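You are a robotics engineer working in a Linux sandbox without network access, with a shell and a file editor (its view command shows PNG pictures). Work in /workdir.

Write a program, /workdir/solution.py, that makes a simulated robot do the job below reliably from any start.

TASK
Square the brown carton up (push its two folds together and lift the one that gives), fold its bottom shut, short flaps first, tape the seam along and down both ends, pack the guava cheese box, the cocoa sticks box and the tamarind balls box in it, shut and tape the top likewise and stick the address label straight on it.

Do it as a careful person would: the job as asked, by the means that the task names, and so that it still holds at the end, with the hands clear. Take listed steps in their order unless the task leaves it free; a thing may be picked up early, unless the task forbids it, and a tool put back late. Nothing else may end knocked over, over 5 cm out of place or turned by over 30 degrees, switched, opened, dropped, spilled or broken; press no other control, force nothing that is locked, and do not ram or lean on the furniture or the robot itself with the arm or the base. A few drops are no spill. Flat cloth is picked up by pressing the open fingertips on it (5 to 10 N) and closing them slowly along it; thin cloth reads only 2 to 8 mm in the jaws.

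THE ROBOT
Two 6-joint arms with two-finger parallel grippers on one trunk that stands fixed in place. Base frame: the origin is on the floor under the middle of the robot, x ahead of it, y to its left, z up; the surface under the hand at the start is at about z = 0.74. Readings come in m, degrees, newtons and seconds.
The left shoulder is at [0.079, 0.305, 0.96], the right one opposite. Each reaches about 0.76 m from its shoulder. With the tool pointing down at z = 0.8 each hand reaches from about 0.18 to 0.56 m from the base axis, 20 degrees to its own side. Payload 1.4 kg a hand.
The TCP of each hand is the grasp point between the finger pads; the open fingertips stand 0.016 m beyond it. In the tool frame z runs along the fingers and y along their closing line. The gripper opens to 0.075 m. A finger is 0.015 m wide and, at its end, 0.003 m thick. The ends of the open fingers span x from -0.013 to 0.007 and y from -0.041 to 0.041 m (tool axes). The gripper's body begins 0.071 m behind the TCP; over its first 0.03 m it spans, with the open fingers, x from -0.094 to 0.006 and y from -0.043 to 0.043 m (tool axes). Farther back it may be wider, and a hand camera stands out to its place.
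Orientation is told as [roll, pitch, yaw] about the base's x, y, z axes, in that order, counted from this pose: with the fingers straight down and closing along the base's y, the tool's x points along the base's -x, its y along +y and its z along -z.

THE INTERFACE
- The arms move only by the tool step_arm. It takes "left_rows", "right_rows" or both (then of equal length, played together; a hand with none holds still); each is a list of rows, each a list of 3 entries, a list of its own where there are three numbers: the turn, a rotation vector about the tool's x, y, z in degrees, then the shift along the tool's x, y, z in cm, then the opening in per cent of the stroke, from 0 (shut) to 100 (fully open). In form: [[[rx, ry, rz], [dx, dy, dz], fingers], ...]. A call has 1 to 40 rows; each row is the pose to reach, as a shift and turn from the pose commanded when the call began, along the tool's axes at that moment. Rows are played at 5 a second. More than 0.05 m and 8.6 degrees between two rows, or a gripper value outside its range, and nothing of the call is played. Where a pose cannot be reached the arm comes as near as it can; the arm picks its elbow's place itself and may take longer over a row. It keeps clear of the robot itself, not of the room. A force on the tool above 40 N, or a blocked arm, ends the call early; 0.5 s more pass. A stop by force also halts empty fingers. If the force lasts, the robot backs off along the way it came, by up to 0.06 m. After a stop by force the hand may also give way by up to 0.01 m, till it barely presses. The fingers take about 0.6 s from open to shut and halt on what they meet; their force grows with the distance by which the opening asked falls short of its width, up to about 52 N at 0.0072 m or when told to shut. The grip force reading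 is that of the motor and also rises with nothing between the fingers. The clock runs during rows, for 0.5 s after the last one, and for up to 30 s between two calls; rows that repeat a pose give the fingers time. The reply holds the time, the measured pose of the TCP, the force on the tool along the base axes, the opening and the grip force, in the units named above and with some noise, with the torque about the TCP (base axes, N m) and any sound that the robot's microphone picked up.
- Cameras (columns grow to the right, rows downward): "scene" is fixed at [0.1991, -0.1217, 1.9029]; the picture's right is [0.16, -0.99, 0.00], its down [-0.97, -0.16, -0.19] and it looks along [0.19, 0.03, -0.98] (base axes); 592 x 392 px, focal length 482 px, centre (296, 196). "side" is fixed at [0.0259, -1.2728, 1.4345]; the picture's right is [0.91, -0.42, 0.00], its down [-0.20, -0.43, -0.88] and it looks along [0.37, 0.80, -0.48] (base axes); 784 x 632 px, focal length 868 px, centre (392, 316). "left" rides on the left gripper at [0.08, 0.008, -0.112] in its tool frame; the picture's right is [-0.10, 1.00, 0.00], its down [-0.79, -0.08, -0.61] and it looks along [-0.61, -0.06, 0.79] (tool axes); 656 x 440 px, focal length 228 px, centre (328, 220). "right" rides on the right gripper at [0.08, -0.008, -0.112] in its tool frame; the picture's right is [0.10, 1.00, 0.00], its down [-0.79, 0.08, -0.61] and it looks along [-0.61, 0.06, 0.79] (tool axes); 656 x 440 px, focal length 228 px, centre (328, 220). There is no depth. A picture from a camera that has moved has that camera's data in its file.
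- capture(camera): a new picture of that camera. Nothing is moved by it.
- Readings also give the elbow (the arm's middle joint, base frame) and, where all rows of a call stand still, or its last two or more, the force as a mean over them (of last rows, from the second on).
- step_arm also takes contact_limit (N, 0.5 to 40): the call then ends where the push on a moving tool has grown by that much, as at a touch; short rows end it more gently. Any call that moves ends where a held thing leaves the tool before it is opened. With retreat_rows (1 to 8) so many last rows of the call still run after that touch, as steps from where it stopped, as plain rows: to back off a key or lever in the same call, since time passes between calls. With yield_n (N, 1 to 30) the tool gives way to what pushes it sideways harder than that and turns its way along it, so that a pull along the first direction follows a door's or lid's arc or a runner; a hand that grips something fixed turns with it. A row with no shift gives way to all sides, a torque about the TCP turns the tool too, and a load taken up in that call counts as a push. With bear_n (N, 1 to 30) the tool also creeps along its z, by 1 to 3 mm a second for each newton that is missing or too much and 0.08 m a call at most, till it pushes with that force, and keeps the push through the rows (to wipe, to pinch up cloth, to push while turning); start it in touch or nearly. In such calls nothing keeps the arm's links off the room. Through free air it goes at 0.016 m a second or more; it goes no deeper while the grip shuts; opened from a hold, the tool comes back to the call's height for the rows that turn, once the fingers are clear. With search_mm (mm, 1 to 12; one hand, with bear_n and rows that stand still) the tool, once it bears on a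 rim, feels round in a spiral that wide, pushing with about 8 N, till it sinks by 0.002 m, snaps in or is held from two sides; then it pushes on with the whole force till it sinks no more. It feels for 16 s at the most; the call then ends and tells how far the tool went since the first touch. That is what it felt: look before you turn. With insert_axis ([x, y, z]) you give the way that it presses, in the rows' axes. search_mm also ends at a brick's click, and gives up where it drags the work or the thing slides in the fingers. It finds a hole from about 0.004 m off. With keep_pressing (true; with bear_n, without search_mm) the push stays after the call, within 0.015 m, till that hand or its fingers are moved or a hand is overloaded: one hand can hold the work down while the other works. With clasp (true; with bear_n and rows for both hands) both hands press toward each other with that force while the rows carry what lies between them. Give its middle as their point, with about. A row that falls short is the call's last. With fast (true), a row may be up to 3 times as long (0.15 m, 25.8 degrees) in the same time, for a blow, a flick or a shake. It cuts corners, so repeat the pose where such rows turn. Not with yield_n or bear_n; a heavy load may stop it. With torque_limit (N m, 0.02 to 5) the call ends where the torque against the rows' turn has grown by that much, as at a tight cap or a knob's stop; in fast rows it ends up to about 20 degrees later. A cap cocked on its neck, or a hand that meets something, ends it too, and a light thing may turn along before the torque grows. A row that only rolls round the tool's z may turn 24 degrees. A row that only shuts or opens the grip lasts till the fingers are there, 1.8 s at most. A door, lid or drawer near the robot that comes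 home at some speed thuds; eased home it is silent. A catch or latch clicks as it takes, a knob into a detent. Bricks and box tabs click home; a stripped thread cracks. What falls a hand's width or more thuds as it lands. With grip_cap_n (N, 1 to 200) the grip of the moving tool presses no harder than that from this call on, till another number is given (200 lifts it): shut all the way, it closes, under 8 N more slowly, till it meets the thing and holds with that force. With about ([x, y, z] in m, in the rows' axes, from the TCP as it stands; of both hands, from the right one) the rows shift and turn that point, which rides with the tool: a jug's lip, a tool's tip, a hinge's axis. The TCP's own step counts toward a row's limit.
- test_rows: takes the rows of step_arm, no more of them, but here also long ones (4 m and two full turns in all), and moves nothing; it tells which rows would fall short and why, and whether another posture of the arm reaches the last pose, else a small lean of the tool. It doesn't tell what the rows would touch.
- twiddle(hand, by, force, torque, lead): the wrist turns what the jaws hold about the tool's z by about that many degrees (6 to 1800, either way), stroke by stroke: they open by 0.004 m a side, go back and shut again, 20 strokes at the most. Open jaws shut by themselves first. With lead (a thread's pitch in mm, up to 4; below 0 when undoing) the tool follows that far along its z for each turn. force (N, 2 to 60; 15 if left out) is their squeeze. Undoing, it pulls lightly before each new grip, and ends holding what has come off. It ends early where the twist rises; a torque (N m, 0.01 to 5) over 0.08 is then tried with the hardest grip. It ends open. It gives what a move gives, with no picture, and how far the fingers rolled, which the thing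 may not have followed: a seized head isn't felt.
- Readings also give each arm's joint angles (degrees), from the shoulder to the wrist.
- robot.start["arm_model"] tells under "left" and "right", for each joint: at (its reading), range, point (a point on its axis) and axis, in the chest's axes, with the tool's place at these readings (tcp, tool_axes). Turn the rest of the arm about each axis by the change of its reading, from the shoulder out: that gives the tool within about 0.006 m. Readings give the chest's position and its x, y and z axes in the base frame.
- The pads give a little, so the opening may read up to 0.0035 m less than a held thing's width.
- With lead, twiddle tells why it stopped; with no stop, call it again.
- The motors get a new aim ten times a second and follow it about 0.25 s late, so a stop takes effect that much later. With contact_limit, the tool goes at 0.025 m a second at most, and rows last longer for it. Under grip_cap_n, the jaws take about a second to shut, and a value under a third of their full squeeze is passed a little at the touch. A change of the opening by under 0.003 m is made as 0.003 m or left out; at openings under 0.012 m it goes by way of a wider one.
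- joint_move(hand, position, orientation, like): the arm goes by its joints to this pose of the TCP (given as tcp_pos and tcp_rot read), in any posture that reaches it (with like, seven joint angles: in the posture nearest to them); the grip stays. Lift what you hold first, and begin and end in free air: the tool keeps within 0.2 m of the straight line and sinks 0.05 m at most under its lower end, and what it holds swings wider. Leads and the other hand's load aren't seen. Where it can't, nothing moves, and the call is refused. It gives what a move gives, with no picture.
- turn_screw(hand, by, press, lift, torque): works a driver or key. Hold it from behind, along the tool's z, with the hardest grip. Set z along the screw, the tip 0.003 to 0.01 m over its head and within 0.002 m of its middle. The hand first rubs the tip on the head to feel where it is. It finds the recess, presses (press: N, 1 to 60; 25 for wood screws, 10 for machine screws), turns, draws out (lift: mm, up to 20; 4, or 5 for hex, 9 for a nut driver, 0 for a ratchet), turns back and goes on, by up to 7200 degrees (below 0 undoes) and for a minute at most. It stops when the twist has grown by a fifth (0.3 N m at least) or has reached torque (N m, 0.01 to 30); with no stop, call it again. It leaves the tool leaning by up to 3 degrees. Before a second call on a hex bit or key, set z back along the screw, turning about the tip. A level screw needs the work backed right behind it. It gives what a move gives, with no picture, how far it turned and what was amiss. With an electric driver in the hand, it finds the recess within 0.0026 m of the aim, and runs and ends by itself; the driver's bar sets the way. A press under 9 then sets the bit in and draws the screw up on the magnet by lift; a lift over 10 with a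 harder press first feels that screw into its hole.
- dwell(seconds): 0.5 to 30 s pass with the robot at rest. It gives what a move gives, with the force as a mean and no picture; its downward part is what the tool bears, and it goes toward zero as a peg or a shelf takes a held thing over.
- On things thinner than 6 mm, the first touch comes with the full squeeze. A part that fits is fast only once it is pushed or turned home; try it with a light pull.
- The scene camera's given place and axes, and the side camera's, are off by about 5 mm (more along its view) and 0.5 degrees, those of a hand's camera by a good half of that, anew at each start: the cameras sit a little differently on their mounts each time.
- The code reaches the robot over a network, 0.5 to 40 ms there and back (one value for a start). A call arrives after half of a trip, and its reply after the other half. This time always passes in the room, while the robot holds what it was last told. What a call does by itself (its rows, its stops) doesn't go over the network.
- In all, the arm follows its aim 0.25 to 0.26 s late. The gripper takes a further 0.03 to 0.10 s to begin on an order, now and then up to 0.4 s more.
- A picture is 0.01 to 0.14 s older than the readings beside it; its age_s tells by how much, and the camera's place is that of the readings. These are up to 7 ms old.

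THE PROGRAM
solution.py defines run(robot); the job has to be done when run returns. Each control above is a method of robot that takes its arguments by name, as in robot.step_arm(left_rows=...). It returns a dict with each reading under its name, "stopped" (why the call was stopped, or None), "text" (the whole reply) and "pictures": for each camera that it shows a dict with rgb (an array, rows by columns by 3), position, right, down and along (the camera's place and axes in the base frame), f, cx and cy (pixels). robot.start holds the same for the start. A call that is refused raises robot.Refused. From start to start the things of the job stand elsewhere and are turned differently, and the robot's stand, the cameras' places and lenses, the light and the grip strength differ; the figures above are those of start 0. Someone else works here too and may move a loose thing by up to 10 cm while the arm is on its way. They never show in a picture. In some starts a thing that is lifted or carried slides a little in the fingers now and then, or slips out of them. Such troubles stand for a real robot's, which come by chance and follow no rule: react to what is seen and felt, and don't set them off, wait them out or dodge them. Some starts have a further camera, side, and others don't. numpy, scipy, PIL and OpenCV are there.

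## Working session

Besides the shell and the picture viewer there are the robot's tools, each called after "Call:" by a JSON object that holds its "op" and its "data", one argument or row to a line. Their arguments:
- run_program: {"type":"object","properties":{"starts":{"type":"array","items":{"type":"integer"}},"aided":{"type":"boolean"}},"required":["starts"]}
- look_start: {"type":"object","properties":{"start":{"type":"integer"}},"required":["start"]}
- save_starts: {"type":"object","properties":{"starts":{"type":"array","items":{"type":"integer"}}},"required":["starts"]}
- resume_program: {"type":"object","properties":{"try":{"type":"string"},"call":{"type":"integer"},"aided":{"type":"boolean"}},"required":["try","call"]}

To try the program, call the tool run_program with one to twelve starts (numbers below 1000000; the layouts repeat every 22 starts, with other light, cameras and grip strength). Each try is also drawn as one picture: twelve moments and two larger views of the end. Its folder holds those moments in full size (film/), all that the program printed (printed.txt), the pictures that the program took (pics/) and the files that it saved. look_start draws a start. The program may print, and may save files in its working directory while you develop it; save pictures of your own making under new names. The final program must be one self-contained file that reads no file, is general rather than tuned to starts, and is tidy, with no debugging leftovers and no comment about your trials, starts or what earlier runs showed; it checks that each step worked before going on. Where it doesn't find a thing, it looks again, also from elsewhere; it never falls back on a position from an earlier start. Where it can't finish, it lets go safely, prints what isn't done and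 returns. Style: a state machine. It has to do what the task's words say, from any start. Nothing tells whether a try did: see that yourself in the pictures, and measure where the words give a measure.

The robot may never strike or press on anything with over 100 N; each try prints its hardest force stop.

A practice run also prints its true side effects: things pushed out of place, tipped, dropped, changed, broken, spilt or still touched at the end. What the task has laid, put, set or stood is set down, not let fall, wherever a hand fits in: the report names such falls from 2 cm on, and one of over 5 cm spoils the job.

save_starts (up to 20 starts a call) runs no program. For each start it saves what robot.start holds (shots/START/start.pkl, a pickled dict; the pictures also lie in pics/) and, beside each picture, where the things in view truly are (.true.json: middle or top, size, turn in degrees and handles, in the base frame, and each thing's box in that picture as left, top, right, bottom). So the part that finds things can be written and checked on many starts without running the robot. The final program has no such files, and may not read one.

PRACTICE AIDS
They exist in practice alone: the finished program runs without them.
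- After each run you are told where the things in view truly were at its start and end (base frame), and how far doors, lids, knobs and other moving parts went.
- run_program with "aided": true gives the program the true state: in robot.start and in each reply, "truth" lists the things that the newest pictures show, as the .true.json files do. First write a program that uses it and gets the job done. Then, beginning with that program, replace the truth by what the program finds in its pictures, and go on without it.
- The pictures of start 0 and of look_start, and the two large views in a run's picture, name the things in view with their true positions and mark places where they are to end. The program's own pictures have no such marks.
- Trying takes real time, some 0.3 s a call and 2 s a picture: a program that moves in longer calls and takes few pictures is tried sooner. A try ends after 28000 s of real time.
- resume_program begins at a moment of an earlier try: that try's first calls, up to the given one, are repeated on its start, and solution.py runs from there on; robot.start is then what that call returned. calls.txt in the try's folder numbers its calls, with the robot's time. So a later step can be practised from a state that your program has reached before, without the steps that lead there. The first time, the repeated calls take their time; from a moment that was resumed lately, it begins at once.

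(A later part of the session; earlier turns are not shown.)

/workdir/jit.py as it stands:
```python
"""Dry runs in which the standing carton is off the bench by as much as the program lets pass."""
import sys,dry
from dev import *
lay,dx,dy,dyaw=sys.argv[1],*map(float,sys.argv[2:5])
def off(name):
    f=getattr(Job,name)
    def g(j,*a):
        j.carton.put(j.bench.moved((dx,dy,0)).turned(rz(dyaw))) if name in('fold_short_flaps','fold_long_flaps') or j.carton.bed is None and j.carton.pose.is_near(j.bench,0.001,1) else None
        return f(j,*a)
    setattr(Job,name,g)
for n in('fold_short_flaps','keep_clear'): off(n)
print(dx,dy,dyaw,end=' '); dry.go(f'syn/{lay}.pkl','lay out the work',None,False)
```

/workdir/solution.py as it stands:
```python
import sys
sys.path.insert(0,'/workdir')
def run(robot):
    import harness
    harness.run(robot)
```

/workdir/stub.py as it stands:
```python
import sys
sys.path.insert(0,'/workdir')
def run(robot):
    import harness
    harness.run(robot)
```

```bash
cd /workdir; sed -n 575,660p parts/h_job.py; sed -n 441,517p parts/g_skills.py;  grep -n "def obstacles" -A22 parts/e_world.py; cat tmp/jit.txt | tr -d "'" | grep -o "^[^ ]* [^ ]* [^ ]* [0-9]*\|TROUBLE[^]]*\|([a-z_]*:[0-9]*, [^)]*) -\?[0-9.]*" | grep -v "gives\|swing\|face\|park" | tr '\n' ' ' | cut -c1-3000
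```

```text
        self.take_gun()
        strip = Strip(rig, carton)
        rig.move(right, right.goal.raised(HOVER))

        def flatten(height):
            return tip_at(carton.rim @ (-0.07, 0, height), carton.pose.R @ aim(0, 32), FINGER_EDGE)

        rig.travel(right, strip.gun_at(strip.UP_WALL[0] + (0.05, 0, 0)))
        self.approach(carton, {left: flatten(0.06).backed(0.07)}, 0.07)
        if strip.seat.follow() > 8:
            raise Moved('the tape gun has turned in the jaws')
        self.close_in({left: [flatten(0.065), flatten(0.04)]})
        rig.move(left, flatten(0.025).pressing(-8 * UP), flatten(0.002).pressing(-21 * UP), speed=0.04, jaws=0.03)
        rig.move(right, strip.gun_at(strip.UP_WALL[0] + (0.015, 0, 0)))
        strip.roll(strip.UP_WALL, 2)
        strip.round_corner(strip.UP_WALL, strip.FIRST_HALF)
        strip.roll(strip.FIRST_HALF, 8)
        rig.move(left, flatten(0.002), flatten(0.04))
        carton.upper[:] = 90
        self.park(left)
        strip.roll(strip.SECOND_HALF, 14)
        strip.round_corner(strip.SECOND_HALF, strip.down_wall)
        self.brace(left, [right.goal] + [strip.gun_at(place, strip.PUSH) for place in strip.down_wall],
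                   offsets=(-0.01, -0.04, -0.07, 0.04))
        strip.roll(strip.down_wall, 17)
        rig.move(right, strip.gun_at(strip.down_wall[1] - (0.015, 0, 0)))
        self.unbrace(left)
        strip.cut()

    def take_gun(self):
        self.put_gun_down()
        if self.gun_ease(self.gun.pose) < 3:
            self.move_gun(self.zones[:1])
        self.take(self.right, self.gun, Gun.GRIP)

    def put_gun_down(self):
        if self.right.load:
            self.put_down(self.right, self.gun.pose)
        if self.gun.handled:
            self.find(self.gun, self.right)
        if self.gun.on_edge:
            self.move_gun(self.zones[:1])

    def put_gun_back(self):
        """Slide the tape gun to where it lay at first; from too far off it is carried there."""
        gun, right = self.gun, self.right
        self.put_gun_down()
        home = gun.home_pose
        if gun.pose.is_near(home, 0.025, 12):
            return
        places = [home.toward(gun.pose, share) for share in (0, 0.1, 0.2)]
        if not (gun.pose.is_near(home, 0.26, 75) and self.slide_gun(places)):
            nearby = self.gun_places(home, self.carton.bulk())[0]
            if gun.pose.is_near(nearby, 0.04, 20):
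                print('The tape gun lies as near its place as the hand can bring it.')
                return
            self.take_gun()
            self.rig.move(right, right.goal.raised(0.03))
            self.put_down(right, nearby)
        raise Moved('the tape gun has been moved back')

    # -------------------------------------------------------------------------- the boxes

    def packing_grip(self, box, place, obstacles):
        """The grip by which the right hand can take a box from a place to pack it; and its ease."""
        return best_of(map(box.end_grip, (0, 180)), lambda grip: self.rig.ease(
            self.right, column(place @ grip), obstacles, box.jaws))

    def set_aside(self, box, zones):
        """Move a box to a free place; if it can be done, to one well inside the table from which it can be packed.

        A hand that reaches none leaves the box halfway for the other.
        """
        standing = self.carton if self.carton.bed is None else Carton.made_up(self.bench, None)
        obstacles = self.world.obstacles([box, self.carton], also=[standing])
        spots, yaws = by_distance(grid((0.35, 0.0), 0.2, 0.46, 0.02), HANDOVER), range(-90, 270, 30)
        places = list(self.free_places(box, zones, spots, yaws))
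        handy = (place for place in places if self.packing_grip(box, place, obstacles)[1] >= 8)
        tight = self.free_places(box, zones, spots, yaws, margin=0.022, depth=0.018)
        halfway = self.free_places(box, [self.world.leaflet], spots[norm(spots - box.pose.p) > 0.1], yaws, depth=0.04)

        def risk(place):
            return np.digitize(self.world.depth_on_top(place @ box.parts).min(), (0.04, 0.03, 0.02))

        self.carry_box(box, sorted(itertools.islice(handy, 300), key=risk), sorted(places, key=risk), tight, halfway)

        return outline_match(evidence, 5) > 0.5

    def follow(self):
        """Correct the hand's grip by what the gun has slid since it was taken; gives the angle of that."""
        if self.measure():
            self.arm.grip = Gun.GRIP @ self.slip(self.x - self.first).inverse()
        return norm(Gun.GRIP.turn_to(self.arm.grip))


class Strip:
    """A strip of tape in the laying. The gun's places are the roller's x and z from the rim, and its pitch."""

    END, TOP = Carton.LENGTH / 2 + Carton.CARD + Gun.RADIUS, Carton.CARD / 2 + Gun.RADIUS
    UP_WALL = np.array([(END, -0.043, 103), (END, -0.005, 103)])
    FIRST_HALF = np.array([(0.1, TOP, 92), (0.009, TOP, 75)])
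    SECOND_HALF = np.array([(0.009, TOP, 75), (-0.1, TOP, 18)])
    PUSH, STEP = 5.5, 0.008

    def __init__(self, rig, carton):
        self.rig, self.carton, self.arm = rig, carton, rig.right
        self.seat, self.offset = Seat(rig), np.zeros(3)
        rig.heard.clear()

    @property
    def down_wall(self):
        """The last stretch. Close to the robot the handle stays higher, or the wrist would meet its stand."""
        return np.array([(-self.END, -0.006, 9), (-self.END, -0.046, np.interp(self.carton.x[0], (0.38, 0.415), (23, 12)))])

    def normal(self, place):
        return self.carton.pose.R @ (UP if place[1] > 0 else (np.sign(place[0]), 0, 0))

    def gun_at(self, place, push=0):
        """The tool pose that has the gun at a place, pushing its roller against the card."""
        (x, z, pitch), rim = place, self.carton.rim
        pose = tip_at(rim @ (x, 0, z) + self.offset, rim.R @ rx(90) @ rz(-pitch), Gun.ROLLER) @ self.arm.grip
        return pose.pressing(-push * self.normal(place), self.arm.grip.inverse() @ Gun.ROLLER)

    def feel(self, place):
        """The roller bears on the card here: note how far from its aim that is."""
        roller, normal = self.arm.grip.inverse() @ Gun.ROLLER, self.normal(place)
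        self.offset += normal * (normal @ (self.arm.pose @ roller - self.arm.goal @ roller))

    def roll(self, stretch, rips):
        """Roll along a stretch, or a step farther, till the tape has been heard to rip so many times in all."""
        rig, arm, (first, last) = self.rig, self.arm, stretch
        steps = math.ceil(norm((last - first)[:2]) / self.STEP)
        self.seat.follow()
        rig.move(arm, self.gun_at(first), self.gun_at(first, self.PUSH), speed=0.04)
        self.feel(first)
        for k in range(steps + 2):
            place = first + (last - first) * k / steps
            rig.move(arm, self.gun_at(place, self.PUSH))
            if k % 3 == 2:
                self.seat.follow()
            if k >= steps and rig.heard.count('rip') >= rips:
                break
        if rig.heard.count('rip') < rips or 'snap' in rig.heard:
            raise Trouble('the tape did not take')
        self.feel(place)
        rig.move(arm, self.gun_at(place))

    def round_corner(self, last, coming):
        wall, top = sorted((last[1], coming[0]), key=lambda place: place[1])
        out, up = (0.014 * np.sign(wall[0]), 0, 0), (0, 0.012, 0)
        way = [wall + out, (wall[0], *top[1:]) + np.add(out, up), top + up]
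        self.rig.move(self.arm, *map(self.gun_at, way[::1 if wall[0] > 0 else -1]), speed=0.06)

    def cut(self):
        """Tip the gun toward its blade and draw it off the wall till the tape snaps."""
        self.rig.move(self.arm, self.gun_at((-self.END - 0.03, -0.04, 52)), self.gun_at((-self.END - 0.1, 0.06, 70)))
        if 'snap' not in self.rig.heard:
            raise Trouble('the tape was not cut')


def viewpoint(target, axes, distance):
    """The tool pose with these axes whose camera sees a point above the fingertips."""
    return Pose(target - axes @ (CAMERA + distance * unit((-0.27, 0, 1))), axes)
17:    def obstacles(self, but=(), floor=TABLE, also=()):
18-        """The table, the robot's own stand, the leaflet and the things, with some that are thought of."""
19-        fixtures = [block((0.1, -1, 0.5), (1.3, 0.6, floor)), block((-0.2, -0.43, 0.83), (0.17, 0.43, 0.9)),
20-                    self.leaflet]
21-        things = [thing for thing in self.things + [self.label] if thing.on_table and thing not in but]
22-        return Solids(np.concatenate([fixtures] + [thing.bulk() for thing in (*things, *also)]))
23-
24-    def depth_on_top(self, points):
25-        """How far points lie inside the table top's edges."""
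26-        return (self.top.half[0] - np.abs(points @ self.top.axes[0].T - self.top.origin[0]))[..., :2].min(-1)
27-
28-    def find_table(self, views):
29-        """Find the table's top, and the leaflet that leans back from its foot on it."""
30-        spots = grid((0.55, -0.2), 0.5, 0.75, 0.005).reshape(201, -1, 3)
31-        def seen(colour):
32-            return np.array([look_up(view.shows(colour) * (1 - view.robot), view.project(spots)[0])
33-                             * (norm(spots - view.pose.p) < 2.2 * (view.pose.p[2] - TABLE))
34-                             for view in views])
35-        green = seen('table').any(0)
36-        (x, y), size, yaw = cv2.minAreaRect(spots[largest_patch(green)][:, :2].astype(np.float32))
37-        half = np.r_[size, 0.01] / 2
38-        self.top = Solids([Pose((x, y, TABLE), rz(yaw)) @ block(-half, half)])
39-        sheet = spots[largest_patch(seen('white').any(0) & ~green & (self.depth_on_top(spots) > 0))]
0.018 0.0 4.0 14 (roll:1788, r ball11 x0.2) -6.8 (roll:1796, r ball11 x0.2) -6.8 (tape:2424, r ball11 x0.2) -7.6 (unbrace:1458, r ball11 x0.2) -7.6 (cut:1806, r ball11 x0.2) -7.6 -0.018 0.0 -4.0 14 0.0 0.018 -4.0 14 0.0 -0.018 4.0 14 (round_corner:1802, r ball12 x0.2) -6.2 (roll:1784, r ball12 x0.2) -6.2 (roll:1788, r ball12 x0.2) -6.9 (roll:1788, r ball11 x0.2) -20.0 (roll:1796, r ball11 x0.2) -20.0 (tape:2424, r ball11 x0.2) -20.8 (unbrace:1458, r ball11 x0.2) -20.8 (cut:1806, r ball11 x0.2) -20.8 (cut:1806, r ball12 x0.2) -2.7 0.012 -0.012 -4.0 14 -0.012 0.012 4.0 14 (round_corner:1802, r ball12 x0.2) -14.9 (roll:1784, r ball12 x0.2) -14.9 (roll:1788, r ball12 x0.2) -15.6 (roll:1788, r ball11 x0.2) -18.0 (roll:1796, r ball11 x0.2) -18.0 (tape:2424, r ball11 x0.2) -19.0 (unbrace:1458, r ball11 x0.2) -19.0 (cut:1806, r ball11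 x0.2) -19.0 (cut:1806, r ball12 x0.2) -12.9 0.018 0.0 4.0 11 -0.018 0.0 -4.0 11 0.0 0.018 -4.0 11 0.0 -0.018 4.0 11 (roll:1788, r ball11 x0.2) -13.1 (roll:1796, r ball11 x0.2) -13.1 (tape:2424, r ball11 x0.2) -14.0 (unbrace:1458, r ball11 x0.2) -14.0 (cut:1806, r ball11 x0.2) -14.0 
```

```bash
cd /workdir; pkill -f jit.py; pkill -f jit.py; sleep 1; ps aux | grep -c jit.py; for p in $(pgrep -f "for l in 14"); do kill $p; done; echo '{"fails":5}' > cfg.json; cp job.py tmp/job_165.py; cmp stub.py solution.py
```

```text
2
```

Call:
{"op": "run_program", "data": {
  "starts": [235,236,237,238,239,240,241,242,243,244,245,251],
  "aided": true
}}

```text
start 235: the program ran to its end; ended at 1352 s after 849 calls; force stops 1, the hardest at 40 N; side effects: none; picture: runs/165_start235/film.png
truly, at the start (base frame, m): brown carton middle [0.535, -0.21, 0.742], turned -90.0 degrees; guava cheese box middle [0.435, 0.009, 0.756], turned -19.0 degrees; brown carton inside top [0.49, -0.21, 0.813], turned -90.0 degrees; cocoa sticks box middle [0.593, -0.045, 0.758], turned 45.0 degrees; tamarind balls box middle [0.376, 0.107, 0.759], turned -47.0 degrees; address label middle [0.593, 0.09, 0.815], turned -90.0 degrees; brown carton left bottom flap middle [0.452, -0.175, 0.748], turned to 0.0 degrees (shut 90.0, open 0.0); brown carton front bottom flap middle [0.449, -0.21, 0.742], turned to 0.0 degrees (shut 90.0, open 0.0); brown carton back bottom flap middle [0.449, -0.35, 0.751], turned to 0.0 degrees (shut 90.0, open 0.0); brown carton left wall middle [0.535, -0.175, 0.748], turned to 2.0 degrees (shut 90.0, open 0.0); label feeder middle [0.631, 0.09, 0.777], turned -90.0 degrees; brown carton right bottom flap middle [0.452, -0.385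, 0.744], turned to -0.0 degrees (shut 90.0, open 0.0); brown carton back wall middle [0.535, -0.35, 0.751], turned to 178.0 degrees (shut 90.0, open 0.0); brown carton left top flap middle [0.617, -0.175, 0.748], turned to 0.0 degrees (shut 90.0, open 0.0); brown carton right wall middle [0.535, -0.385, 0.744], turned to 2.0 degrees (shut 90.0, open 0.0); brown carton front top flap middle [0.621, -0.21, 0.742], turned to 0.0 degrees (shut 90.0, open 0.0)
truly, at the end (base frame, m): brown carton middle [0.361, -0.112, 0.792], turned 91.0 degrees; guava cheese box middle [0.424, -0.055, 0.763], turned 4.0 degrees; brown carton inside top [0.432, -0.111, 0.748], turned 91.0 degrees; cocoa sticks box middle [0.428, -0.11, 0.761], turned 2.0 degrees; tamarind balls box middle [0.415, -0.167, 0.766], turned 0.0 degrees; address label middle [0.396, -0.107, 0.845], turned -178.0 degrees; red tape gun middle [0.552, -0.596, 0.769], turned 9.0 degrees
truly, parts that move: brown carton left bottom flap turns from 90 (shut) to 0 (open) degrees: 0 at the start, 0 to 96.3 on the way, 89.7 at the end; brown carton front bottom flap turns from 90 (shut) to 0 (open) degrees: 0 at the start, 0 to 90.4 on the way, 90 at the end; brown carton back bottom flap turns from 90 (shut) to 0 (open) degrees: 0 at the start, -1.4 to 90.3 on the way, 90 at the end; brown carton left wall turns from 90 (shut) to 0 (open) degrees: 2 at the start, 2 to 135 on the way, 89.7 at the end; brown carton right bottom flap turns from 90 (shut) to 0 (open) degrees: -0 at the start, -0 to 97.3 on the way, 89.7 at the end; brown carton back wall turns from 90 (shut) to 0 (open) degrees: 178 at the start, 45 to 178 on the way, 90.3 at the end; brown carton left top flap turns from 90 (shut) to 0 (open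) degrees: 0 at the start, 0 to 94.4 on the way, 90 at the end; brown carton right wall turns from 90 (shut) to 0 (open) degrees: 2 at the start, 2 to 135 on the way, 89.7 at the end

start 236: the program ran to its end; ended at 1316 s after 839 calls; force stops 0; side effects: none; picture: runs/165_start236/film.png
truly, at the start (base frame, m): guava cheese box middle [0.27, 0.143, 0.756], turned 119.0 degrees; brown carton inside top [0.491, -0.139, 0.813], turned -172.0 degrees; cocoa sticks box middle [0.549, 0.016, 0.758], turned 34.0 degrees; tamarind balls box middle [0.315, -0.01, 0.759], turned -165.0 degrees; address label middle [0.493, 0.14, 0.815], turned -90.0 degrees; brown carton back bottom flap middle [0.347, -0.118, 0.751], turned to 0.0 degrees (shut 90.0, open 0.0); brown carton right bottom flap middle [0.312, -0.127, 0.744], turned to -0.0 degrees (shut 90.0, open 0.0); brown carton back wall middle [0.359, -0.203, 0.751], turned to 178.0 degrees (shut 90.0, open 0.0); brown carton right wall middle [0.324, -0.208, 0.744], turned to 2.0 degrees (shut 90.0, open 0.0); brown carton right top flap middle [0.336, -0.29, 0.744], turned to -0.0 degrees (shut 90.0, open 0.0); brown carton back top flap middle [0.371, -0.289, 0.751], turned to 0.0 degrees (shut 90.0, open 0.0); brown carton front bottom flap middle [0.485, -0.098, 0.742], turned to 0.0 degrees (shut 90.0, open 0.0); brown carton left bottom flap middle [0.52, -0.097, 0.748], turned to 0.0 degrees (shut 90.0, open 0.0); brown carton left wall middle [0.532, -0.179, 0.748], turned to 2.0 degrees (shut 90.0, open 0.0); brown carton front top flap middle [0.509, -0.269, 0.742], turned to 0.0 degrees (shut 90.0, open 0.0); brown carton left top flap middle [0.544, -0.26, 0.748],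 turned to 0.0 degrees (shut 90.0, open 0.0)
truly, at the end (base frame, m): brown carton middle [0.353, -0.1, 0.792], turned 91.0 degrees; guava cheese box middle [0.413, -0.159, 0.763], turned 0.0 degrees; brown carton inside top [0.425, -0.099, 0.748], turned 91.0 degrees; cocoa sticks box middle [0.422, -0.098, 0.761], turned 1.0 degrees; tamarind balls box middle [0.406, -0.044, 0.766], turned -176.0 degrees; address label middle [0.389, -0.088, 0.845], turned -175.0 degrees; red tape gun middle [0.451, -0.546, 0.769], turned 9.0 degrees
truly, parts that move: brown carton back bottom flap turns from 90 (shut) to 0 (open) degrees: 0 at the start, -1.4 to 90.3 on the way, 90 at the end; brown carton right bottom flap turns from 90 (shut) to 0 (open) degrees: -0 at the start, -0 to 101.4 on the way, 89.7 at the end; brown carton back wall turns from 90 (shut) to 0 (open) degrees: 178 at the start, 45 to 178 on the way, 90.2 at the end; brown carton right wall turns from 90 (shut) to 0 (open) degrees: 2 at the start, 2 to 135 on the way, 89.8 at the end; brown carton right top flap turns from 90 (shut) to 0 (open) degrees: -0 at the start, -0 to 90.9 on the way, 90 at the end; brown carton back top flap turns from 90 (shut) to 0 (open) degrees: 0 at the start, -2.7 to 90.3 on the way, 90.2 at the end; brown carton front bottom flap turns from 90 (shut) to 0 (open) degrees: 0 at the start, 0 to 90.4 on the way, 90 at the end; brown carton left bottom flap turns from 90 (shut) to 0 (open) degrees: 0 at the start, 0 to 95.2 on the way, 89.7 at the end

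start 237: the program ran to its end; ended at 1257 s after 790 calls; force stops 0; side effects: none; picture: runs/165_start237/film.png
truly, at the start (base frame, m): brown carton middle [0.389, -0.111, 0.742], turned -64.0 degrees; guava cheese box middle [0.254, 0.234, 0.756], turned -88.0 degrees; brown carton inside top [0.349, -0.131, 0.813], turned -64.0 degrees; cocoa sticks box middle [0.453, 0.109, 0.758], turned -4.0 degrees; tamarind balls box middle [0.217, 0.085, 0.759], turned 129.0 degrees; address label middle [0.396, 0.215, 0.815], turned -75.0 degrees; brown carton left bottom flap middle [0.3, -0.116, 0.748], turned to 0.0 degrees (shut 90.0, open 0.0); brown carton front bottom flap middle [0.311, -0.149, 0.742], turned to 0.0 degrees (shut 90.0, open 0.0); brown carton left wall middle [0.374, -0.08, 0.748], turned to 2.0 degrees (shut 90.0, open 0.0); brown carton back bottom flap middle [0.372, -0.275, 0.751], turned to 0.0 degrees (shut 90.0, open 0.0); brown carton left top flap middle [0.448, -0.044, 0.748], turned to 0.0 degrees (shut 90.0, open 0.0); brown carton back wall middle [0.45, -0.237, 0.751], turned to 178.0 degrees (shut 90.0, open 0.0); brown carton front top flap middle [0.467, -0.074, 0.742], turned to 0.0 degrees (shut 90.0, open 0.0); brown carton right bottom flap middle [0.391, -0.305, 0.744], turned to -0.0 degrees (shut 90.0, open 0.0); brown carton right wall middle [0.465, -0.269, 0.744], turned to 2.0 degrees (shut 90.0, open 0.0); brown carton back top flap middle [0.528, -0.2, 0.751], turned to 0.0 degrees (shut 90.0, open 0.0)
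truly, at the end (base frame, m): brown carton middle [0.346, -0.11, 0.792], turned 91.0 degrees; guava cheese box middle [0.404, -0.106, 0.759], turned 2.0 degrees; brown carton inside top [0.418, -0.108, 0.748], turned 91.0 degrees; cocoa sticks box middle [0.417, -0.05, 0.765], turned 4.0 degrees; tamarind balls box middle [0.395, -0.166, 0.766], turned 178.0 degrees; address label middle [0.384, -0.102, 0.845], turned -178.0 degrees; red tape gun middle [0.305, -0.507, 0.769], turned 17.0 degrees
truly, parts that move: brown carton left bottom flap turns from 90 (shut) to 0 (open) degrees: 0 at the start, 0 to 93.9 on the way, 89.7 at the end; brown carton front bottom flap turns from 90 (shut) to 0 (open) degrees: 0 at the start, 0 to 90.3 on the way, 90 at the end; brown carton left wall turns from 90 (shut) to 0 (open) degrees: 2 at the start, 2 to 135 on the way, 89.6 at the end; brown carton back bottom flap turns from 90 (shut) to 0 (open) degrees: 0 at the start, -2.2 to 90.3 on the way, 90 at the end; brown carton left top flap turns from 90 (shut) to 0 (open) degrees: 0 at the start, 0 to 95.1 on the way, 90 at the end; brown carton back wall turns from 90 (shut) to 0 (open) degrees: 178 at the start, 45 to 178 on the way, 90.4 at the end; brown carton front top flap turns from 90 (shut) to 0 (open) degrees: 0 at the start, -3.6 to 90.3 on the way, 90.3 at the end; brown carton right bottom flap turns from 90 (shut) to 0 (open) degrees: -0 at the start, -0 to 99.6 on the way, 89.7 at the end

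start 238: the program ran to its end; ended at 1350 s after 838 calls; force stops 0; side effects: none; picture: runs/165_start238/film.png
truly, at the start (base frame, m): brown carton middle [0.368, -0.247, 0.742], turned -47.0 degrees; guava cheese box middle [0.383, 0.095, 0.756], turned -31.0 degrees; brown carton inside top [0.336, -0.277, 0.813], turned -47.0 degrees; cocoa sticks box middle [0.463, -0.086, 0.758], turned 2.0 degrees; tamarind balls box middle [0.324, -0.023, 0.759], turned 56.0 degrees; address label middle [0.601, -0.003, 0.815], turned -91.0 degrees; brown carton left bottom flap middle [0.284, -0.278, 0.748], turned to 0.0 degrees (shut 90.0, open 0.0); brown carton left wall middle [0.344, -0.221, 0.748], turned to 2.0 degrees (shut 90.0, open 0.0); brown carton front bottom flap middle [0.305, -0.306, 0.742], turned to 0.0 degrees (shut 90.0, open 0.0); brown carton left top flap middle [0.404, -0.165, 0.748], turned to 0.0 degrees (shut 90.0, open 0.0); brown carton front top flap middle [0.431, -0.188, 0.742], turned to 0.0 degrees (shut 90.0, open 0.0); brown carton back bottom flap middle [0.401, -0.408, 0.751], turned to 0.0 degrees (shut 90.0, open 0.0); brown carton back wall middle [0.464, -0.349, 0.751], turned to 178.0 degrees (shut 90.0, open 0.0); brown carton right bottom flap middle [0.428, -0.431, 0.744], turned to -0.0 degrees (shut 90.0, open 0.0); brown carton back top flap middle [0.527, -0.29, 0.751], turned to 0.0 degrees (shut 90.0, open 0.0); brown carton right wall middle [0.488, -0.375, 0.744], turned to 2.0 degrees (shut 90.0, open 0.0)
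truly, at the end (base frame, m): brown carton middle [0.357, -0.118, 0.792], turned 91.0 degrees; guava cheese box middle [0.419, -0.172, 0.763], turned -2.0 degrees; brown carton inside top [0.428, -0.116, 0.748], turned 91.0 degrees; cocoa sticks box middle [0.426, -0.116, 0.761], turned 1.0 degrees; tamarind balls box middle [0.412, -0.06, 0.766], turned -177.0 degrees; address label middle [0.393, -0.113, 0.845], turned -177.0 degrees; red tape gun middle [0.503, -0.603, 0.769], turned 7.0 degrees
truly, parts that move: brown carton left bottom flap turns from 90 (shut) to 0 (open) degrees: 0 at the start, 0 to 97.8 on the way, 89.7 at the end; brown carton left wall turns from 90 (shut) to 0 (open) degrees: 2 at the start, 2 to 135 on the way, 89 at the end; brown carton front bottom flap turns from 90 (shut) to 0 (open) degrees: 0 at the start, 0 to 90.4 on the way, 90 at the end; brown carton left top flap turns from 90 (shut) to 0 (open) degrees: 0 at the start, 0 to 96 on the way, 90 at the end; brown carton front top flap turns from 90 (shut) to 0 (open) degrees: 0 at the start, -3.6 to 90.3 on the way, 90.3 at the end; brown carton back bottom flap turns from 90 (shut) to 0 (open) degrees: 0 at the start, -3.1 to 90.3 on the way, 90 at the end; brown carton back wall turns from 90 (shut) to 0 (open) degrees: 178 at the start, 45 to 178 on the way, 91 at the end; brown carton right bottom flap turns from 90 (shut) to 0 (open) degrees: -0 at the start, -0 to 99.5 on the way, 89.7 at the end

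start 239: the program ran to its end; ended at 1281 s after 798 calls; force stops 0; side effects: none; picture: runs/165_start239/film.png
truly, at the start (base frame, m): guava cheese box middle [0.369, 0.125, 0.756], turned -62.0 degrees; brown carton inside top [0.31, -0.274, 0.813], turned -59.0 degrees; cocoa sticks box middle [0.477, -0.009, 0.758], turned -13.0 degrees; tamarind balls box middle [0.278, -0.027, 0.759], turned -30.0 degrees; address label middle [0.468, 0.127, 0.815], turned -89.0 degrees; brown carton left bottom flap middle [0.259, -0.263, 0.748], turned to 0.0 degrees (shut 90.0, open 0.0); brown carton front bottom flap middle [0.274, -0.295, 0.742], turned to 0.0 degrees (shut 90.0, open 0.0); brown carton left wall middle [0.33, -0.221, 0.748], turned to 2.0 degrees (shut 90.0, open 0.0); brown carton left top flap middle [0.401, -0.179, 0.748], turned to 0.0 degrees (shut 90.0, open 0.0); brown carton back bottom flap middle [0.346, -0.416, 0.751], turned to 0.0 degrees (shut 90.0, open 0.0); brown carton front top flap middle [0.422, -0.207, 0.742], turned to 0.0 degrees (shut 90.0, open 0.0); brown carton back wall middle [0.42, -0.371, 0.751], turned to 178.0 degrees (shut 90.0, open 0.0); brown carton right bottom flap middle [0.367, -0.444, 0.744], turned to -0.0 degrees (shut 90.0, open 0.0); brown carton right wall middle [0.438, -0.402, 0.744], turned to 2.0 degrees (shut 90.0, open 0.0); brown carton back top flap middle [0.494, -0.327, 0.751], turned to 0.0 degrees (shut 90.0, open 0.0); brown carton right top flap middle [0.508, -0.359, 0.744], turned to -0.0 degrees (shut 90.0, open 0.0)
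truly, at the end (base frame, m): brown carton middle [0.348, -0.109, 0.792], turned 92.0 degrees; guava cheese box middle [0.413, -0.164, 0.763], turned 0.0 degrees; brown carton inside top [0.419, -0.107, 0.748], turned 92.0 degrees; cocoa sticks box middle [0.418, -0.104, 0.761], turned 2.0 degrees; tamarind balls box middle [0.399, -0.052, 0.766], turned -177.0 degrees; address label middle [0.383, -0.098, 0.845], turned -176.0 degrees; red tape gun middle [0.471, -0.606, 0.769], turned -10.0 degrees
truly, parts that move: brown carton left bottom flap turns from 90 (shut) to 0 (open) degrees: 0 at the start, 0 to 94.4 on the way, 89.7 at the end; brown carton front bottom flap turns from 90 (shut) to 0 (open) degrees: 0 at the start, 0 to 90.4 on the way, 90 at the end; brown carton left wall turns from 90 (shut) to 0 (open) degrees: 2 at the start, 2 to 135 on the way, 89 at the end; brown carton left top flap turns from 90 (shut) to 0 (open) degrees: 0 at the start, 0 to 91.6 on the way, 89.9 at the end; brown carton back bottom flap turns from 90 (shut) to 0 (open) degrees: 0 at the start, -1.4 to 90.3 on the way, 90 at the end; brown carton front top flap turns from 90 (shut) to 0 (open) degrees: 0 at the start, -4.1 to 90.3 on the way, 90.3 at the end; brown carton back wall turns from 90 (shut) to 0 (open) degrees: 178 at the start, 45 to 178 on the way, 91 at the end; brown carton right bottom flap turns from 90 (shut) to 0 (open) degrees: -0 at the start, -0 to 100.6 on the way, 89.7 at the end

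start 240: the program ran to its end; ended at 1324 s after 838 calls; force stops 0; side effects: none; picture: runs/165_start240/film.png
truly, at the start (base frame, m): guava cheese box middle [0.452, 0.111, 0.756], turned 10.0 degrees; brown carton inside top [0.548, -0.129, 0.813], turned -173.0 degrees; cocoa sticks box middle [0.361, 0.034, 0.758], turned -91.0 degrees; tamarind balls box middle [0.449, 0.194, 0.759], turned 166.0 degrees; address label middle [0.543, 0.14, 0.815], turned -90.0 degrees; brown carton right bottom flap middle [0.369, -0.113, 0.744], turned to -0.0 degrees (shut 90.0, open 0.0); brown carton back bottom flap middle [0.404, -0.104, 0.751], turned to 0.0 degrees (shut 90.0, open 0.0); brown carton right wall middle [0.379, -0.194, 0.744], turned to 2.0 degrees (shut 90.0, open 0.0); brown carton back wall middle [0.414, -0.19, 0.751], turned to 178.0 degrees (shut 90.0, open 0.0); brown carton right top flap middle [0.39, -0.276, 0.744], turned to -0.0 degrees (shut 90.0, open 0.0); brown carton back top flap middle [0.425, -0.276, 0.751], turned to 0.0 degrees (shut 90.0, open 0.0); brown carton front bottom flap middle [0.543, -0.087, 0.742], turned to 0.0 degrees (shut 90.0, open 0.0); brown carton left bottom flap middle [0.578, -0.087, 0.748], turned to 0.0 degrees (shut 90.0, open 0.0); brown carton left wall middle [0.588, -0.169, 0.748], turned to 2.0 degrees (shut 90.0, open 0.0); brown carton front top flap middle [0.564, -0.259, 0.742], turned to 0.0 degrees (shut 90.0, open 0.0); brown carton left top flap middle [0.598, -0.25, 0.748], turned to 0.0 degrees (shut 90.0, open 0.0)
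truly, at the end (base frame, m): brown carton middle [0.346, -0.119, 0.792], turned 92.0 degrees; guava cheese box middle [0.405, -0.061, 0.763], turned 5.0 degrees; tamarind balls box middle [0.391, -0.117, 0.762], turned -178.0 degrees; address label middle [0.382, -0.115, 0.845], turned -175.0 degrees; red tape gun middle [0.502, -0.546, 0.769], turned 7.0 degrees
truly, parts that move: brown carton right bottom flap turns from 90 (shut) to 0 (open) degrees: -0 at the start, -0 to 91.6 on the way, 89.7 at the end; brown carton back bottom flap turns from 90 (shut) to 0 (open) degrees: 0 at the start, -1.3 to 90.3 on the way, 90 at the end; brown carton right wall turns from 90 (shut) to 0 (open) degrees: 2 at the start, 2 to 135 on the way, 89.2 at the end; brown carton back wall turns from 90 (shut) to 0 (open) degrees: 178 at the start, 45 to 178 on the way, 90.8 at the end; brown carton right top flap turns from 90 (shut) to 0 (open) degrees: -0 at the start, -0 to 90.7 on the way, 89.9 at the end; brown carton back top flap turns from 90 (shut) to 0 (open) degrees: 0 at the start, -1.9 to 90.4 on the way, 90.3 at the end; brown carton front bottom flap turns from 90 (shut) to 0 (open) degrees: 0 at the start, 0 to 90.3 on the way, 90 at the end; brown carton left bottom flap turns from 90 (shut) to 0 (open) degrees: 0 at the start, 0 to 95.6 on the way, 89.7 at the end

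start 241: the program ran to its end; ended at 1357 s after 883 calls; force stops 0; side effects: none; picture: runs/165_start241/film.png
truly, at the start (base frame, m): guava cheese box middle [0.38, 0.028, 0.756], turned 83.0 degrees; brown carton inside top [0.423, -0.23, 0.813], turned -124.0 degrees; cocoa sticks box middle [0.522, -0.036, 0.758], turned 163.0 degrees; tamarind balls box middle [0.335, 0.164, 0.759], turned -99.0 degrees; address label middle [0.487, 0.126, 0.815], turned -76.0 degrees; label feeder middle [0.524, 0.135, 0.777], turned -76.0 degrees; brown carton front bottom flap middle [0.388, -0.207, 0.742], turned to 0.0 degrees (shut 90.0, open 0.0); brown carton back bottom flap middle [0.309, -0.322, 0.751], turned to 0.0 degrees (shut 90.0, open 0.0); brown carton left bottom flap middle [0.411, -0.18, 0.748], turned to 0.0 degrees (shut 90.0, open 0.0); brown carton right bottom flap middle [0.292, -0.353, 0.744], turned to -0.0 degrees (shut 90.0, open 0.0); brown carton back wall middle [0.38, -0.371, 0.751], turned to 178.0 degrees (shut 90.0, open 0.0); brown carton left wall middle [0.479, -0.226, 0.748], turned to 2.0 degrees (shut 90.0, open 0.0); brown carton right wall middle [0.36, -0.4, 0.744], turned to 2.0 degrees (shut 90.0, open 0.0); brown carton left top flap middle [0.547, -0.273, 0.748], turned to 0.0 degrees (shut 90.0, open 0.0); brown carton front top flap middle [0.531, -0.304, 0.742], turned to 0.0 degrees (shut 90.0, open 0.0); brown carton back top flap middle [0.451, -0.42, 0.751], turned to 0.0 degrees (shut 90.0, open 0.0)
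truly, at the end (base frame, m): brown carton middle [0.365, -0.112, 0.792], turned 90.0 degrees; cocoa sticks box middle [0.436, -0.11, 0.761], turned 179.0 degrees; address label middle [0.4, -0.106, 0.845], turned -178.0 degrees; red tape gun middle [0.447, -0.585, 0.769], turned 24.0 degrees
truly, parts that move: brown carton front bottom flap turns from 90 (shut) to 0 (open) degrees: 0 at the start, 0 to 90.4 on the way, 90 at the end; brown carton back bottom flap turns from 90 (shut) to 0 (open) degrees: 0 at the start, -3.4 to 90.3 on the way, 90 at the end; brown carton left bottom flap turns from 90 (shut) to 0 (open) degrees: 0 at the start, 0 to 94.2 on the way, 89.7 at the end; brown carton right bottom flap turns from 90 (shut) to 0 (open) degrees: -0 at the start, -0 to 99.8 on the way, 89.7 at the end; brown carton back wall turns from 90 (shut) to 0 (open) degrees: 178 at the start, 45 to 178 on the way, 90.2 at the end; brown carton left wall turns from 90 (shut) to 0 (open) degrees: 2 at the start, 2 to 135 on the way, 89.8 at the end; brown carton right wall turns from 90 (shut) to 0 (open) degrees: 2 at the start, 2 to 135 on the way, 89.8 at the end; brown carton left top flap turns from 90 (shut) to 0 (open) degrees: 0 at the start, 0 to 98.5 on the way, 90 at the end

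start 242: the program ran to its end; ended at 1298 s after 835 calls; force stops 0; side effects: none; picture: runs/165_start242/film.png
truly, at the start (base frame, m): brown carton middle [0.417, -0.239, 0.742], turned -63.0 degrees; guava cheese box middle [0.467, -0.026, 0.756], turned -93.0 degrees; brown carton inside top [0.377, -0.259, 0.813], turned -63.0 degrees; cocoa sticks box middle [0.634, -0.163, 0.758], turned -8.0 degrees; tamarind balls box middle [0.324, -0.055, 0.759], turned 12.0 degrees; address label middle [0.603, 0.012, 0.815], turned -104.0 degrees; brown carton front bottom flap middle [0.34, -0.279, 0.742], turned to 0.0 degrees (shut 90.0, open 0.0); brown carton left bottom flap middle [0.327, -0.246, 0.748], turned to 0.0 degrees (shut 90.0, open 0.0); brown carton back bottom flap middle [0.404, -0.403, 0.751], turned to 0.0 degrees (shut 90.0, open 0.0); brown carton right bottom flap middle [0.424, -0.432, 0.744], turned to -0.0 degrees (shut 90.0, open 0.0); brown carton left wall middle [0.401, -0.208, 0.748], turned to 2.0 degrees (shut 90.0, open 0.0); brown carton back wall middle [0.481, -0.363, 0.751], turned to 178.0 degrees (shut 90.0, open 0.0); brown carton left top flap middle [0.474, -0.17, 0.748], turned to 0.0 degrees (shut 90.0, open 0.0); brown carton front top flap middle [0.493, -0.199, 0.742], turned to 0.0 degrees (shut 90.0, open 0.0); brown carton back top flap middle [0.558, -0.323, 0.751], turned to 0.0 degrees (shut 90.0, open 0.0); red tape gun middle [0.486, -0.579, 0.769], turned 32.0 degrees
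truly, at the end (base frame, m): brown carton middle [0.351, -0.113, 0.792], turned 91.0 degrees; guava cheese box middle [0.412, -0.055, 0.763], turned -177.0 degrees; brown carton inside top [0.422, -0.112, 0.748], turned 91.0 degrees; cocoa sticks box middle [0.418, -0.11, 0.761], turned 0.0 degrees; tamarind balls box middle [0.401, -0.169, 0.766], turned -1.0 degrees; address label middle [0.387, -0.105, 0.845], turned -177.0 degrees; red tape gun middle [0.485, -0.579, 0.769], turned 30.0 degrees
truly, parts that move: brown carton front bottom flap turns from 90 (shut) to 0 (open) degrees: 0 at the start, 0 to 90.4 on the way, 90 at the end; brown carton left bottom flap turns from 90 (shut) to 0 (open) degrees: 0 at the start, 0 to 96.4 on the way, 89.7 at the end; brown carton back bottom flap turns from 90 (shut) to 0 (open) degrees: 0 at the start, -2.5 to 90.3 on the way, 90 at the end; brown carton right bottom flap turns from 90 (shut) to 0 (open) degrees: -0 at the start, -0 to 97.5 on the way, 89.7 at the end; brown carton left wall turns from 90 (shut) to 0 (open) degrees: 2 at the start, 2 to 135 on the way, 89.9 at the end; brown carton back wall turns from 90 (shut) to 0 (open) degrees: 178 at the start, 45 to 178 on the way, 90.1 at the end; brown carton left top flap turns from 90 (shut) to 0 (open) degrees: 0 at the start, 0 to 97 on the way, 90 at the end; brown carton front top flap turns from 90 (shut) to 0 (open) degrees: 0 at the start, -3 to 90.4 on the way, 90.3 at the end

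start 243: the program ran to its end; ended at 1274 s after 768 calls; force stops 0; side effects: none; picture: runs/165_start243/film.png
truly, at the start (base frame, m): brown carton middle [0.296, -0.156, 0.742], turned -109.0 degrees; guava cheese box middle [0.278, 0.185, 0.756], turned 98.0 degrees; brown carton inside top [0.254, -0.142, 0.813], turned -109.0 degrees; cocoa sticks box middle [0.362, 0.065, 0.758], turned 5.0 degrees; tamarind balls box middle [0.2, 0.041, 0.759], turned -131.0 degrees; address label middle [0.421, 0.176, 0.815], turned -94.0 degrees; brown carton front top flap middle [0.378, -0.183, 0.742], turned to 0.0 degrees (shut 90.0, open 0.0); brown carton left top flap middle [0.386, -0.149, 0.748], turned to 0.0 degrees (shut 90.0, open 0.0); brown carton left wall middle [0.307, -0.123, 0.748], turned to 2.0 degrees (shut 90.0, open 0.0); brown carton back top flap middle [0.334, -0.316, 0.751], turned to 0.0 degrees (shut 90.0, open 0.0); brown carton back wall middle [0.252, -0.289, 0.751], turned to 178.0 degrees (shut 90.0, open 0.0); brown carton right top flap middle [0.319, -0.348, 0.744], turned to -0.0 degrees (shut 90.0, open 0.0); brown carton left bottom flap middle [0.229, -0.096, 0.748], turned to 0.0 degrees (shut 90.0, open 0.0); brown carton front bottom flap middle [0.214, -0.128, 0.742], turned to 0.0 degrees (shut 90.0, open 0.0); brown carton right wall middle [0.241, -0.322, 0.744], turned to 2.0 degrees (shut 90.0, open 0.0); brown carton back bottom flap middle [0.17, -0.261, 0.751], turned to 0.0 degrees (shut 90.0, open 0.0)
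truly, at the end (base frame, m): brown carton middle [0.366, -0.106, 0.792], turned 90.0 degrees; guava cheese box middle [0.429, -0.162, 0.763], turned -3.0 degrees; brown carton inside top [0.438, -0.106, 0.748], turned 90.0 degrees; cocoa sticks box middle [0.438, -0.105, 0.761], turned 1.0 degrees; tamarind balls box middle [0.422, -0.049, 0.766], turned 3.0 degrees; address label middle [0.401, -0.095, 0.845], turned -178.0 degrees; red tape gun middle [0.375, -0.515, 0.769], turned 28.0 degrees
truly, parts that move: brown carton front top flap turns from 90 (shut) to 0 (open) degrees: 0 at the start, -3.2 to 90.4 on the way, 90.3 at the end; brown carton left top flap turns from 90 (shut) to 0 (open) degrees: 0 at the start, 0 to 94.2 on the way, 90 at the end; brown carton left wall turns from 90 (shut) to 0 (open) degrees: 2 at the start, 2 to 135 on the way, 89.9 at the end; brown carton back top flap turns from 90 (shut) to 0 (open) degrees: 0 at the start, -1.9 to 90.3 on the way, 90.2 at the end; brown carton back wall turns from 90 (shut) to 0 (open) degrees: 178 at the start, 45 to 178 on the way, 90.1 at the end; brown carton right top flap turns from 90 (shut) to 0 (open) degrees: -0 at the start, -0.1 to 96.9 on the way, 90 at the end; brown carton left bottom flap turns from 90 (shut) to 0 (open) degrees: 0 at the start, 0 to 98.8 on the way, 89.7 at the end; brown carton front bottom flap turns from 90 (shut) to 0 (open) degrees: 0 at the start, 0 to 90.4 on the way, 90 at the end

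start 244: the program ran to its end; ended at 1353 s after 858 calls; force stops 0; side effects: none; picture: runs/165_start244/film.png
truly, at the start (base frame, m): brown carton middle [0.399, -0.11, 0.742], turned -3.0 degrees; guava cheese box middle [0.344, 0.06, 0.756], turned 5.0 degrees; brown carton inside top [0.397, -0.154, 0.813], turned -3.0 degrees; cocoa sticks box middle [0.426, 0.144, 0.758], turned -18.0 degrees; tamarind balls box middle [0.479, 0.315, 0.759], turned 31.0 degrees; address label middle [0.589, 0.226, 0.815], turned -120.0 degrees; brown carton left wall middle [0.364, -0.107, 0.748], turned to 2.0 degrees (shut 90.0, open 0.0); brown carton left bottom flap middle [0.359, -0.19, 0.748], turned to 0.0 degrees (shut 90.0, open 0.0); brown carton front bottom flap middle [0.394, -0.196, 0.742], turned to 0.0 degrees (shut 90.0, open 0.0); brown carton left top flap middle [0.369, -0.025, 0.748], turned to 0.0 degrees (shut 90.0, open 0.0); brown carton front top flap middle [0.405, -0.023, 0.742], turned to 0.0 degrees (shut 90.0, open 0.0); brown carton back wall middle [0.539, -0.118, 0.751], turned to 178.0 degrees (shut 90.0, open 0.0); brown carton back bottom flap middle [0.534, -0.204, 0.751], turned to 0.0 degrees (shut 90.0, open 0.0); brown carton back top flap middle [0.544, -0.032, 0.751], turned to 0.0 degrees (shut 90.0, open 0.0); brown carton right bottom flap middle [0.569, -0.202, 0.744], turned to -0.0 degrees (shut 90.0, open 0.0); brown carton right top flap middle [0.579, -0.038, 0.744], turned to -0.0 degrees (shut 90.0, open 0.0)
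truly, at the end (base frame, m): brown carton middle [0.351, -0.104, 0.792], turned 91.0 degrees; cocoa sticks box middle [0.42, -0.046, 0.765], turned 3.0 degrees; tamarind balls box middle [0.4, -0.104, 0.762], turned 1.0 degrees; address label middle [0.389, -0.101, 0.845], turned -178.0 degrees; red tape gun middle [0.55, -0.466, 0.769], turned 6.0 degrees
truly, parts that move: brown carton left wall turns from 90 (shut) to 0 (open) degrees: 2 at the start, 2 to 135 on the way, 89.8 at the end; brown carton left bottom flap turns from 90 (shut) to 0 (open) degrees: 0 at the start, 0 to 97.2 on the way, 89.7 at the end; brown carton front bottom flap turns from 90 (shut) to 0 (open) degrees: 0 at the start, 0 to 90.4 on the way, 90 at the end; brown carton left top flap turns from 90 (shut) to 0 (open) degrees: 0 at the start, 0 to 94 on the way, 90 at the end; brown carton front top flap turns from 90 (shut) to 0 (open) degrees: 0 at the start, -4.3 to 90.4 on the way, 90.3 at the end; brown carton back wall turns from 90 (shut) to 0 (open) degrees: 178 at the start, 45 to 178 on the way, 90.2 at the end; brown carton back bottom flap turns from 90 (shut) to 0 (open) degrees: 0 at the start, -4 to 90.3 on the way, 90 at the end; brown carton back top flap turns from 90 (shut) to 0 (open) degrees: 0 at the start, -1.9 to 90.4 on the way, 90.3 at the end

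start 245: the program ran to its end; ended at 1280 s after 796 calls; force stops 0; side effects: none; picture: runs/165_start245/film.png
truly, at the start (base frame, m): brown carton middle [0.505, -0.149, 0.742], turned -78.0 degrees; guava cheese box middle [0.475, 0.258, 0.756], turned -82.0 degrees; brown carton inside top [0.461, -0.158, 0.813], turned -78.0 degrees; cocoa sticks box middle [0.666, 0.059, 0.758], turned -1.0 degrees; tamarind balls box middle [0.498, 0.073, 0.759], turned -19.0 degrees; address label middle [0.684, 0.173, 0.815], turned -79.0 degrees; brown carton left bottom flap middle [0.417, -0.132, 0.748], turned to 0.0 degrees (shut 90.0, open 0.0); brown carton front bottom flap middle [0.421, -0.167, 0.742], turned to 0.0 degrees (shut 90.0, open 0.0); brown carton left wall middle [0.498, -0.114, 0.748], turned to 2.0 degrees (shut 90.0, open 0.0); brown carton back bottom flap middle [0.451, -0.304, 0.751], turned to 0.0 degrees (shut 90.0, open 0.0); brown carton right bottom flap middle [0.462, -0.337, 0.744], turned to -0.0 degrees (shut 90.0, open 0.0); brown carton back wall middle [0.535, -0.285, 0.751], turned to 178.0 degrees (shut 90.0, open 0.0); brown carton left top flap middle [0.578, -0.097, 0.748], turned to 0.0 degrees (shut 90.0, open 0.0); brown carton front top flap middle [0.589, -0.13, 0.742], turned to 0.0 degrees (shut 90.0, open 0.0); brown carton right wall middle [0.543, -0.32, 0.744], turned to 2.0 degrees (shut 90.0, open 0.0); brown carton back top flap middle [0.619, -0.267, 0.751], turned to 0.0 degrees (shut 90.0, open 0.0)
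truly, at the end (base frame, m): brown carton middle [0.356, -0.103, 0.792], turned 90.0 degrees; guava cheese box middle [0.414, -0.103, 0.759], turned 0.0 degrees; brown carton inside top [0.428, -0.103, 0.748], turned 90.0 degrees; cocoa sticks box middle [0.429, -0.043, 0.765], turned 2.0 degrees; tamarind balls box middle [0.405, -0.161, 0.766], turned -1.0 degrees; address label middle [0.394, -0.101, 0.845], turned -179.0 degrees; red tape gun middle [0.511, -0.49, 0.769], turned 2.0 degrees
truly, parts that move: brown carton left bottom flap turns from 90 (shut) to 0 (open) degrees: 0 at the start, 0 to 94.4 on the way, 89.7 at the end; brown carton front bottom flap turns from 90 (shut) to 0 (open) degrees: 0 at the start, 0 to 90.4 on the way, 90 at the end; brown carton left wall turns from 90 (shut) to 0 (open) degrees: 2 at the start, 2 to 135 on the way, 89.4 at the end; brown carton back bottom flap turns from 90 (shut) to 0 (open) degrees: 0 at the start, -1.5 to 90.3 on the way, 90 at the end; brown carton right bottom flap turns from 90 (shut) to 0 (open) degrees: -0 at the start, -0 to 98.6 on the way, 89.7 at the end; brown carton back wall turns from 90 (shut) to 0 (open) degrees: 178 at the start, 45 to 178 on the way, 90.6 at the end; brown carton left top flap turns from 90 (shut) to 0 (open) degrees: 0 at the start, 0 to 95.9 on the way, 90 at the end; brown carton front top flap turns from 90 (shut) to 0 (open) degrees: 0 at the start, -3.9 to 90.4 on the way, 90.3 at the end

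start 251: the program ran to its end; ended at 1280 s after 791 calls; force stops 0; side effects: guava cheese box was let fall 2 cm into its place; picture: runs/165_start251/film.png
truly, at the start (base frame, m): brown carton middle [0.376, -0.155, 0.742], turned -66.0 degrees; guava cheese box middle [0.503, 0.315, 0.756], turned -63.0 degrees; brown carton inside top [0.335, -0.173, 0.813], turned -66.0 degrees; cocoa sticks box middle [0.562, 0.018, 0.758], turned 149.0 degrees; tamarind balls box middle [0.306, 0.098, 0.759], turned -104.0 degrees; address label middle [0.537, 0.18, 0.815], turned -87.0 degrees; brown carton front bottom flap middle [0.297, -0.19, 0.742], turned to 0.0 degrees (shut 90.0, open 0.0); brown carton left bottom flap middle [0.286, -0.157, 0.748], turned to 0.0 degrees (shut 90.0, open 0.0); brown carton left wall middle [0.362, -0.123, 0.748], turned to 2.0 degrees (shut 90.0, open 0.0); brown carton back bottom flap middle [0.354, -0.318, 0.751], turned to 0.0 degrees (shut 90.0, open 0.0); brown carton back wall middle [0.433, -0.283, 0.751], turned to 178.0 degrees (shut 90.0, open 0.0); brown carton left top flap middle [0.437, -0.089, 0.748], turned to 0.0 degrees (shut 90.0, open 0.0); brown carton front top flap middle [0.455, -0.12, 0.742], turned to 0.0 degrees (shut 90.0, open 0.0); brown carton right bottom flap middle [0.372, -0.349, 0.744], turned to -0.0 degrees (shut 90.0, open 0.0); brown carton back top flap middle [0.512, -0.248, 0.751], turned to 0.0 degrees (shut 90.0, open 0.0); red tape gun middle [0.518, -0.447, 0.769], turned 14.0 degrees
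truly, at the end (base frame, m): brown carton middle [0.351, -0.11, 0.792], turned 91.0 degrees; guava cheese box middle [0.412, -0.107, 0.759], turned 1.0 degrees; brown carton inside top [0.422, -0.11, 0.748], turned 91.0 degrees; cocoa sticks box middle [0.422, -0.052, 0.765], turned -177.0 degrees; address label middle [0.386, -0.108, 0.845], turned -178.0 degrees; red tape gun middle [0.519, -0.446, 0.769], turned 15.0 degrees
truly, parts that move: brown carton front bottom flap turns from 90 (shut) to 0 (open) degrees: 0 at the start, 0 to 90.4 on the way, 90 at the end; brown carton left bottom flap turns from 90 (shut) to 0 (open) degrees: 0 at the start, 0 to 96.1 on the way, 89.7 at the end; brown carton left wall turns from 90 (shut) to 0 (open) degrees: 2 at the start, 2 to 135 on the way, 88.6 at the end; brown carton back bottom flap turns from 90 (shut) to 0 (open) degrees: 0 at the start, -3.2 to 90.3 on the way, 90 at the end; brown carton back wall turns from 90 (shut) to 0 (open) degrees: 178 at the start, 45 to 178 on the way, 91.4 at the end; brown carton left top flap turns from 90 (shut) to 0 (open) degrees: 0 at the start, 0 to 96 on the way, 90 at the end; brown carton front top flap turns from 90 (shut) to 0 (open) degrees: 0 at the start, -4.8 to 90.4 on the way, 90.3 at the end; brown carton right bottom flap turns from 90 (shut) to 0 (open) degrees: -0 at the start, -0 to 102.4 on the way, 89.7 at the end
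```

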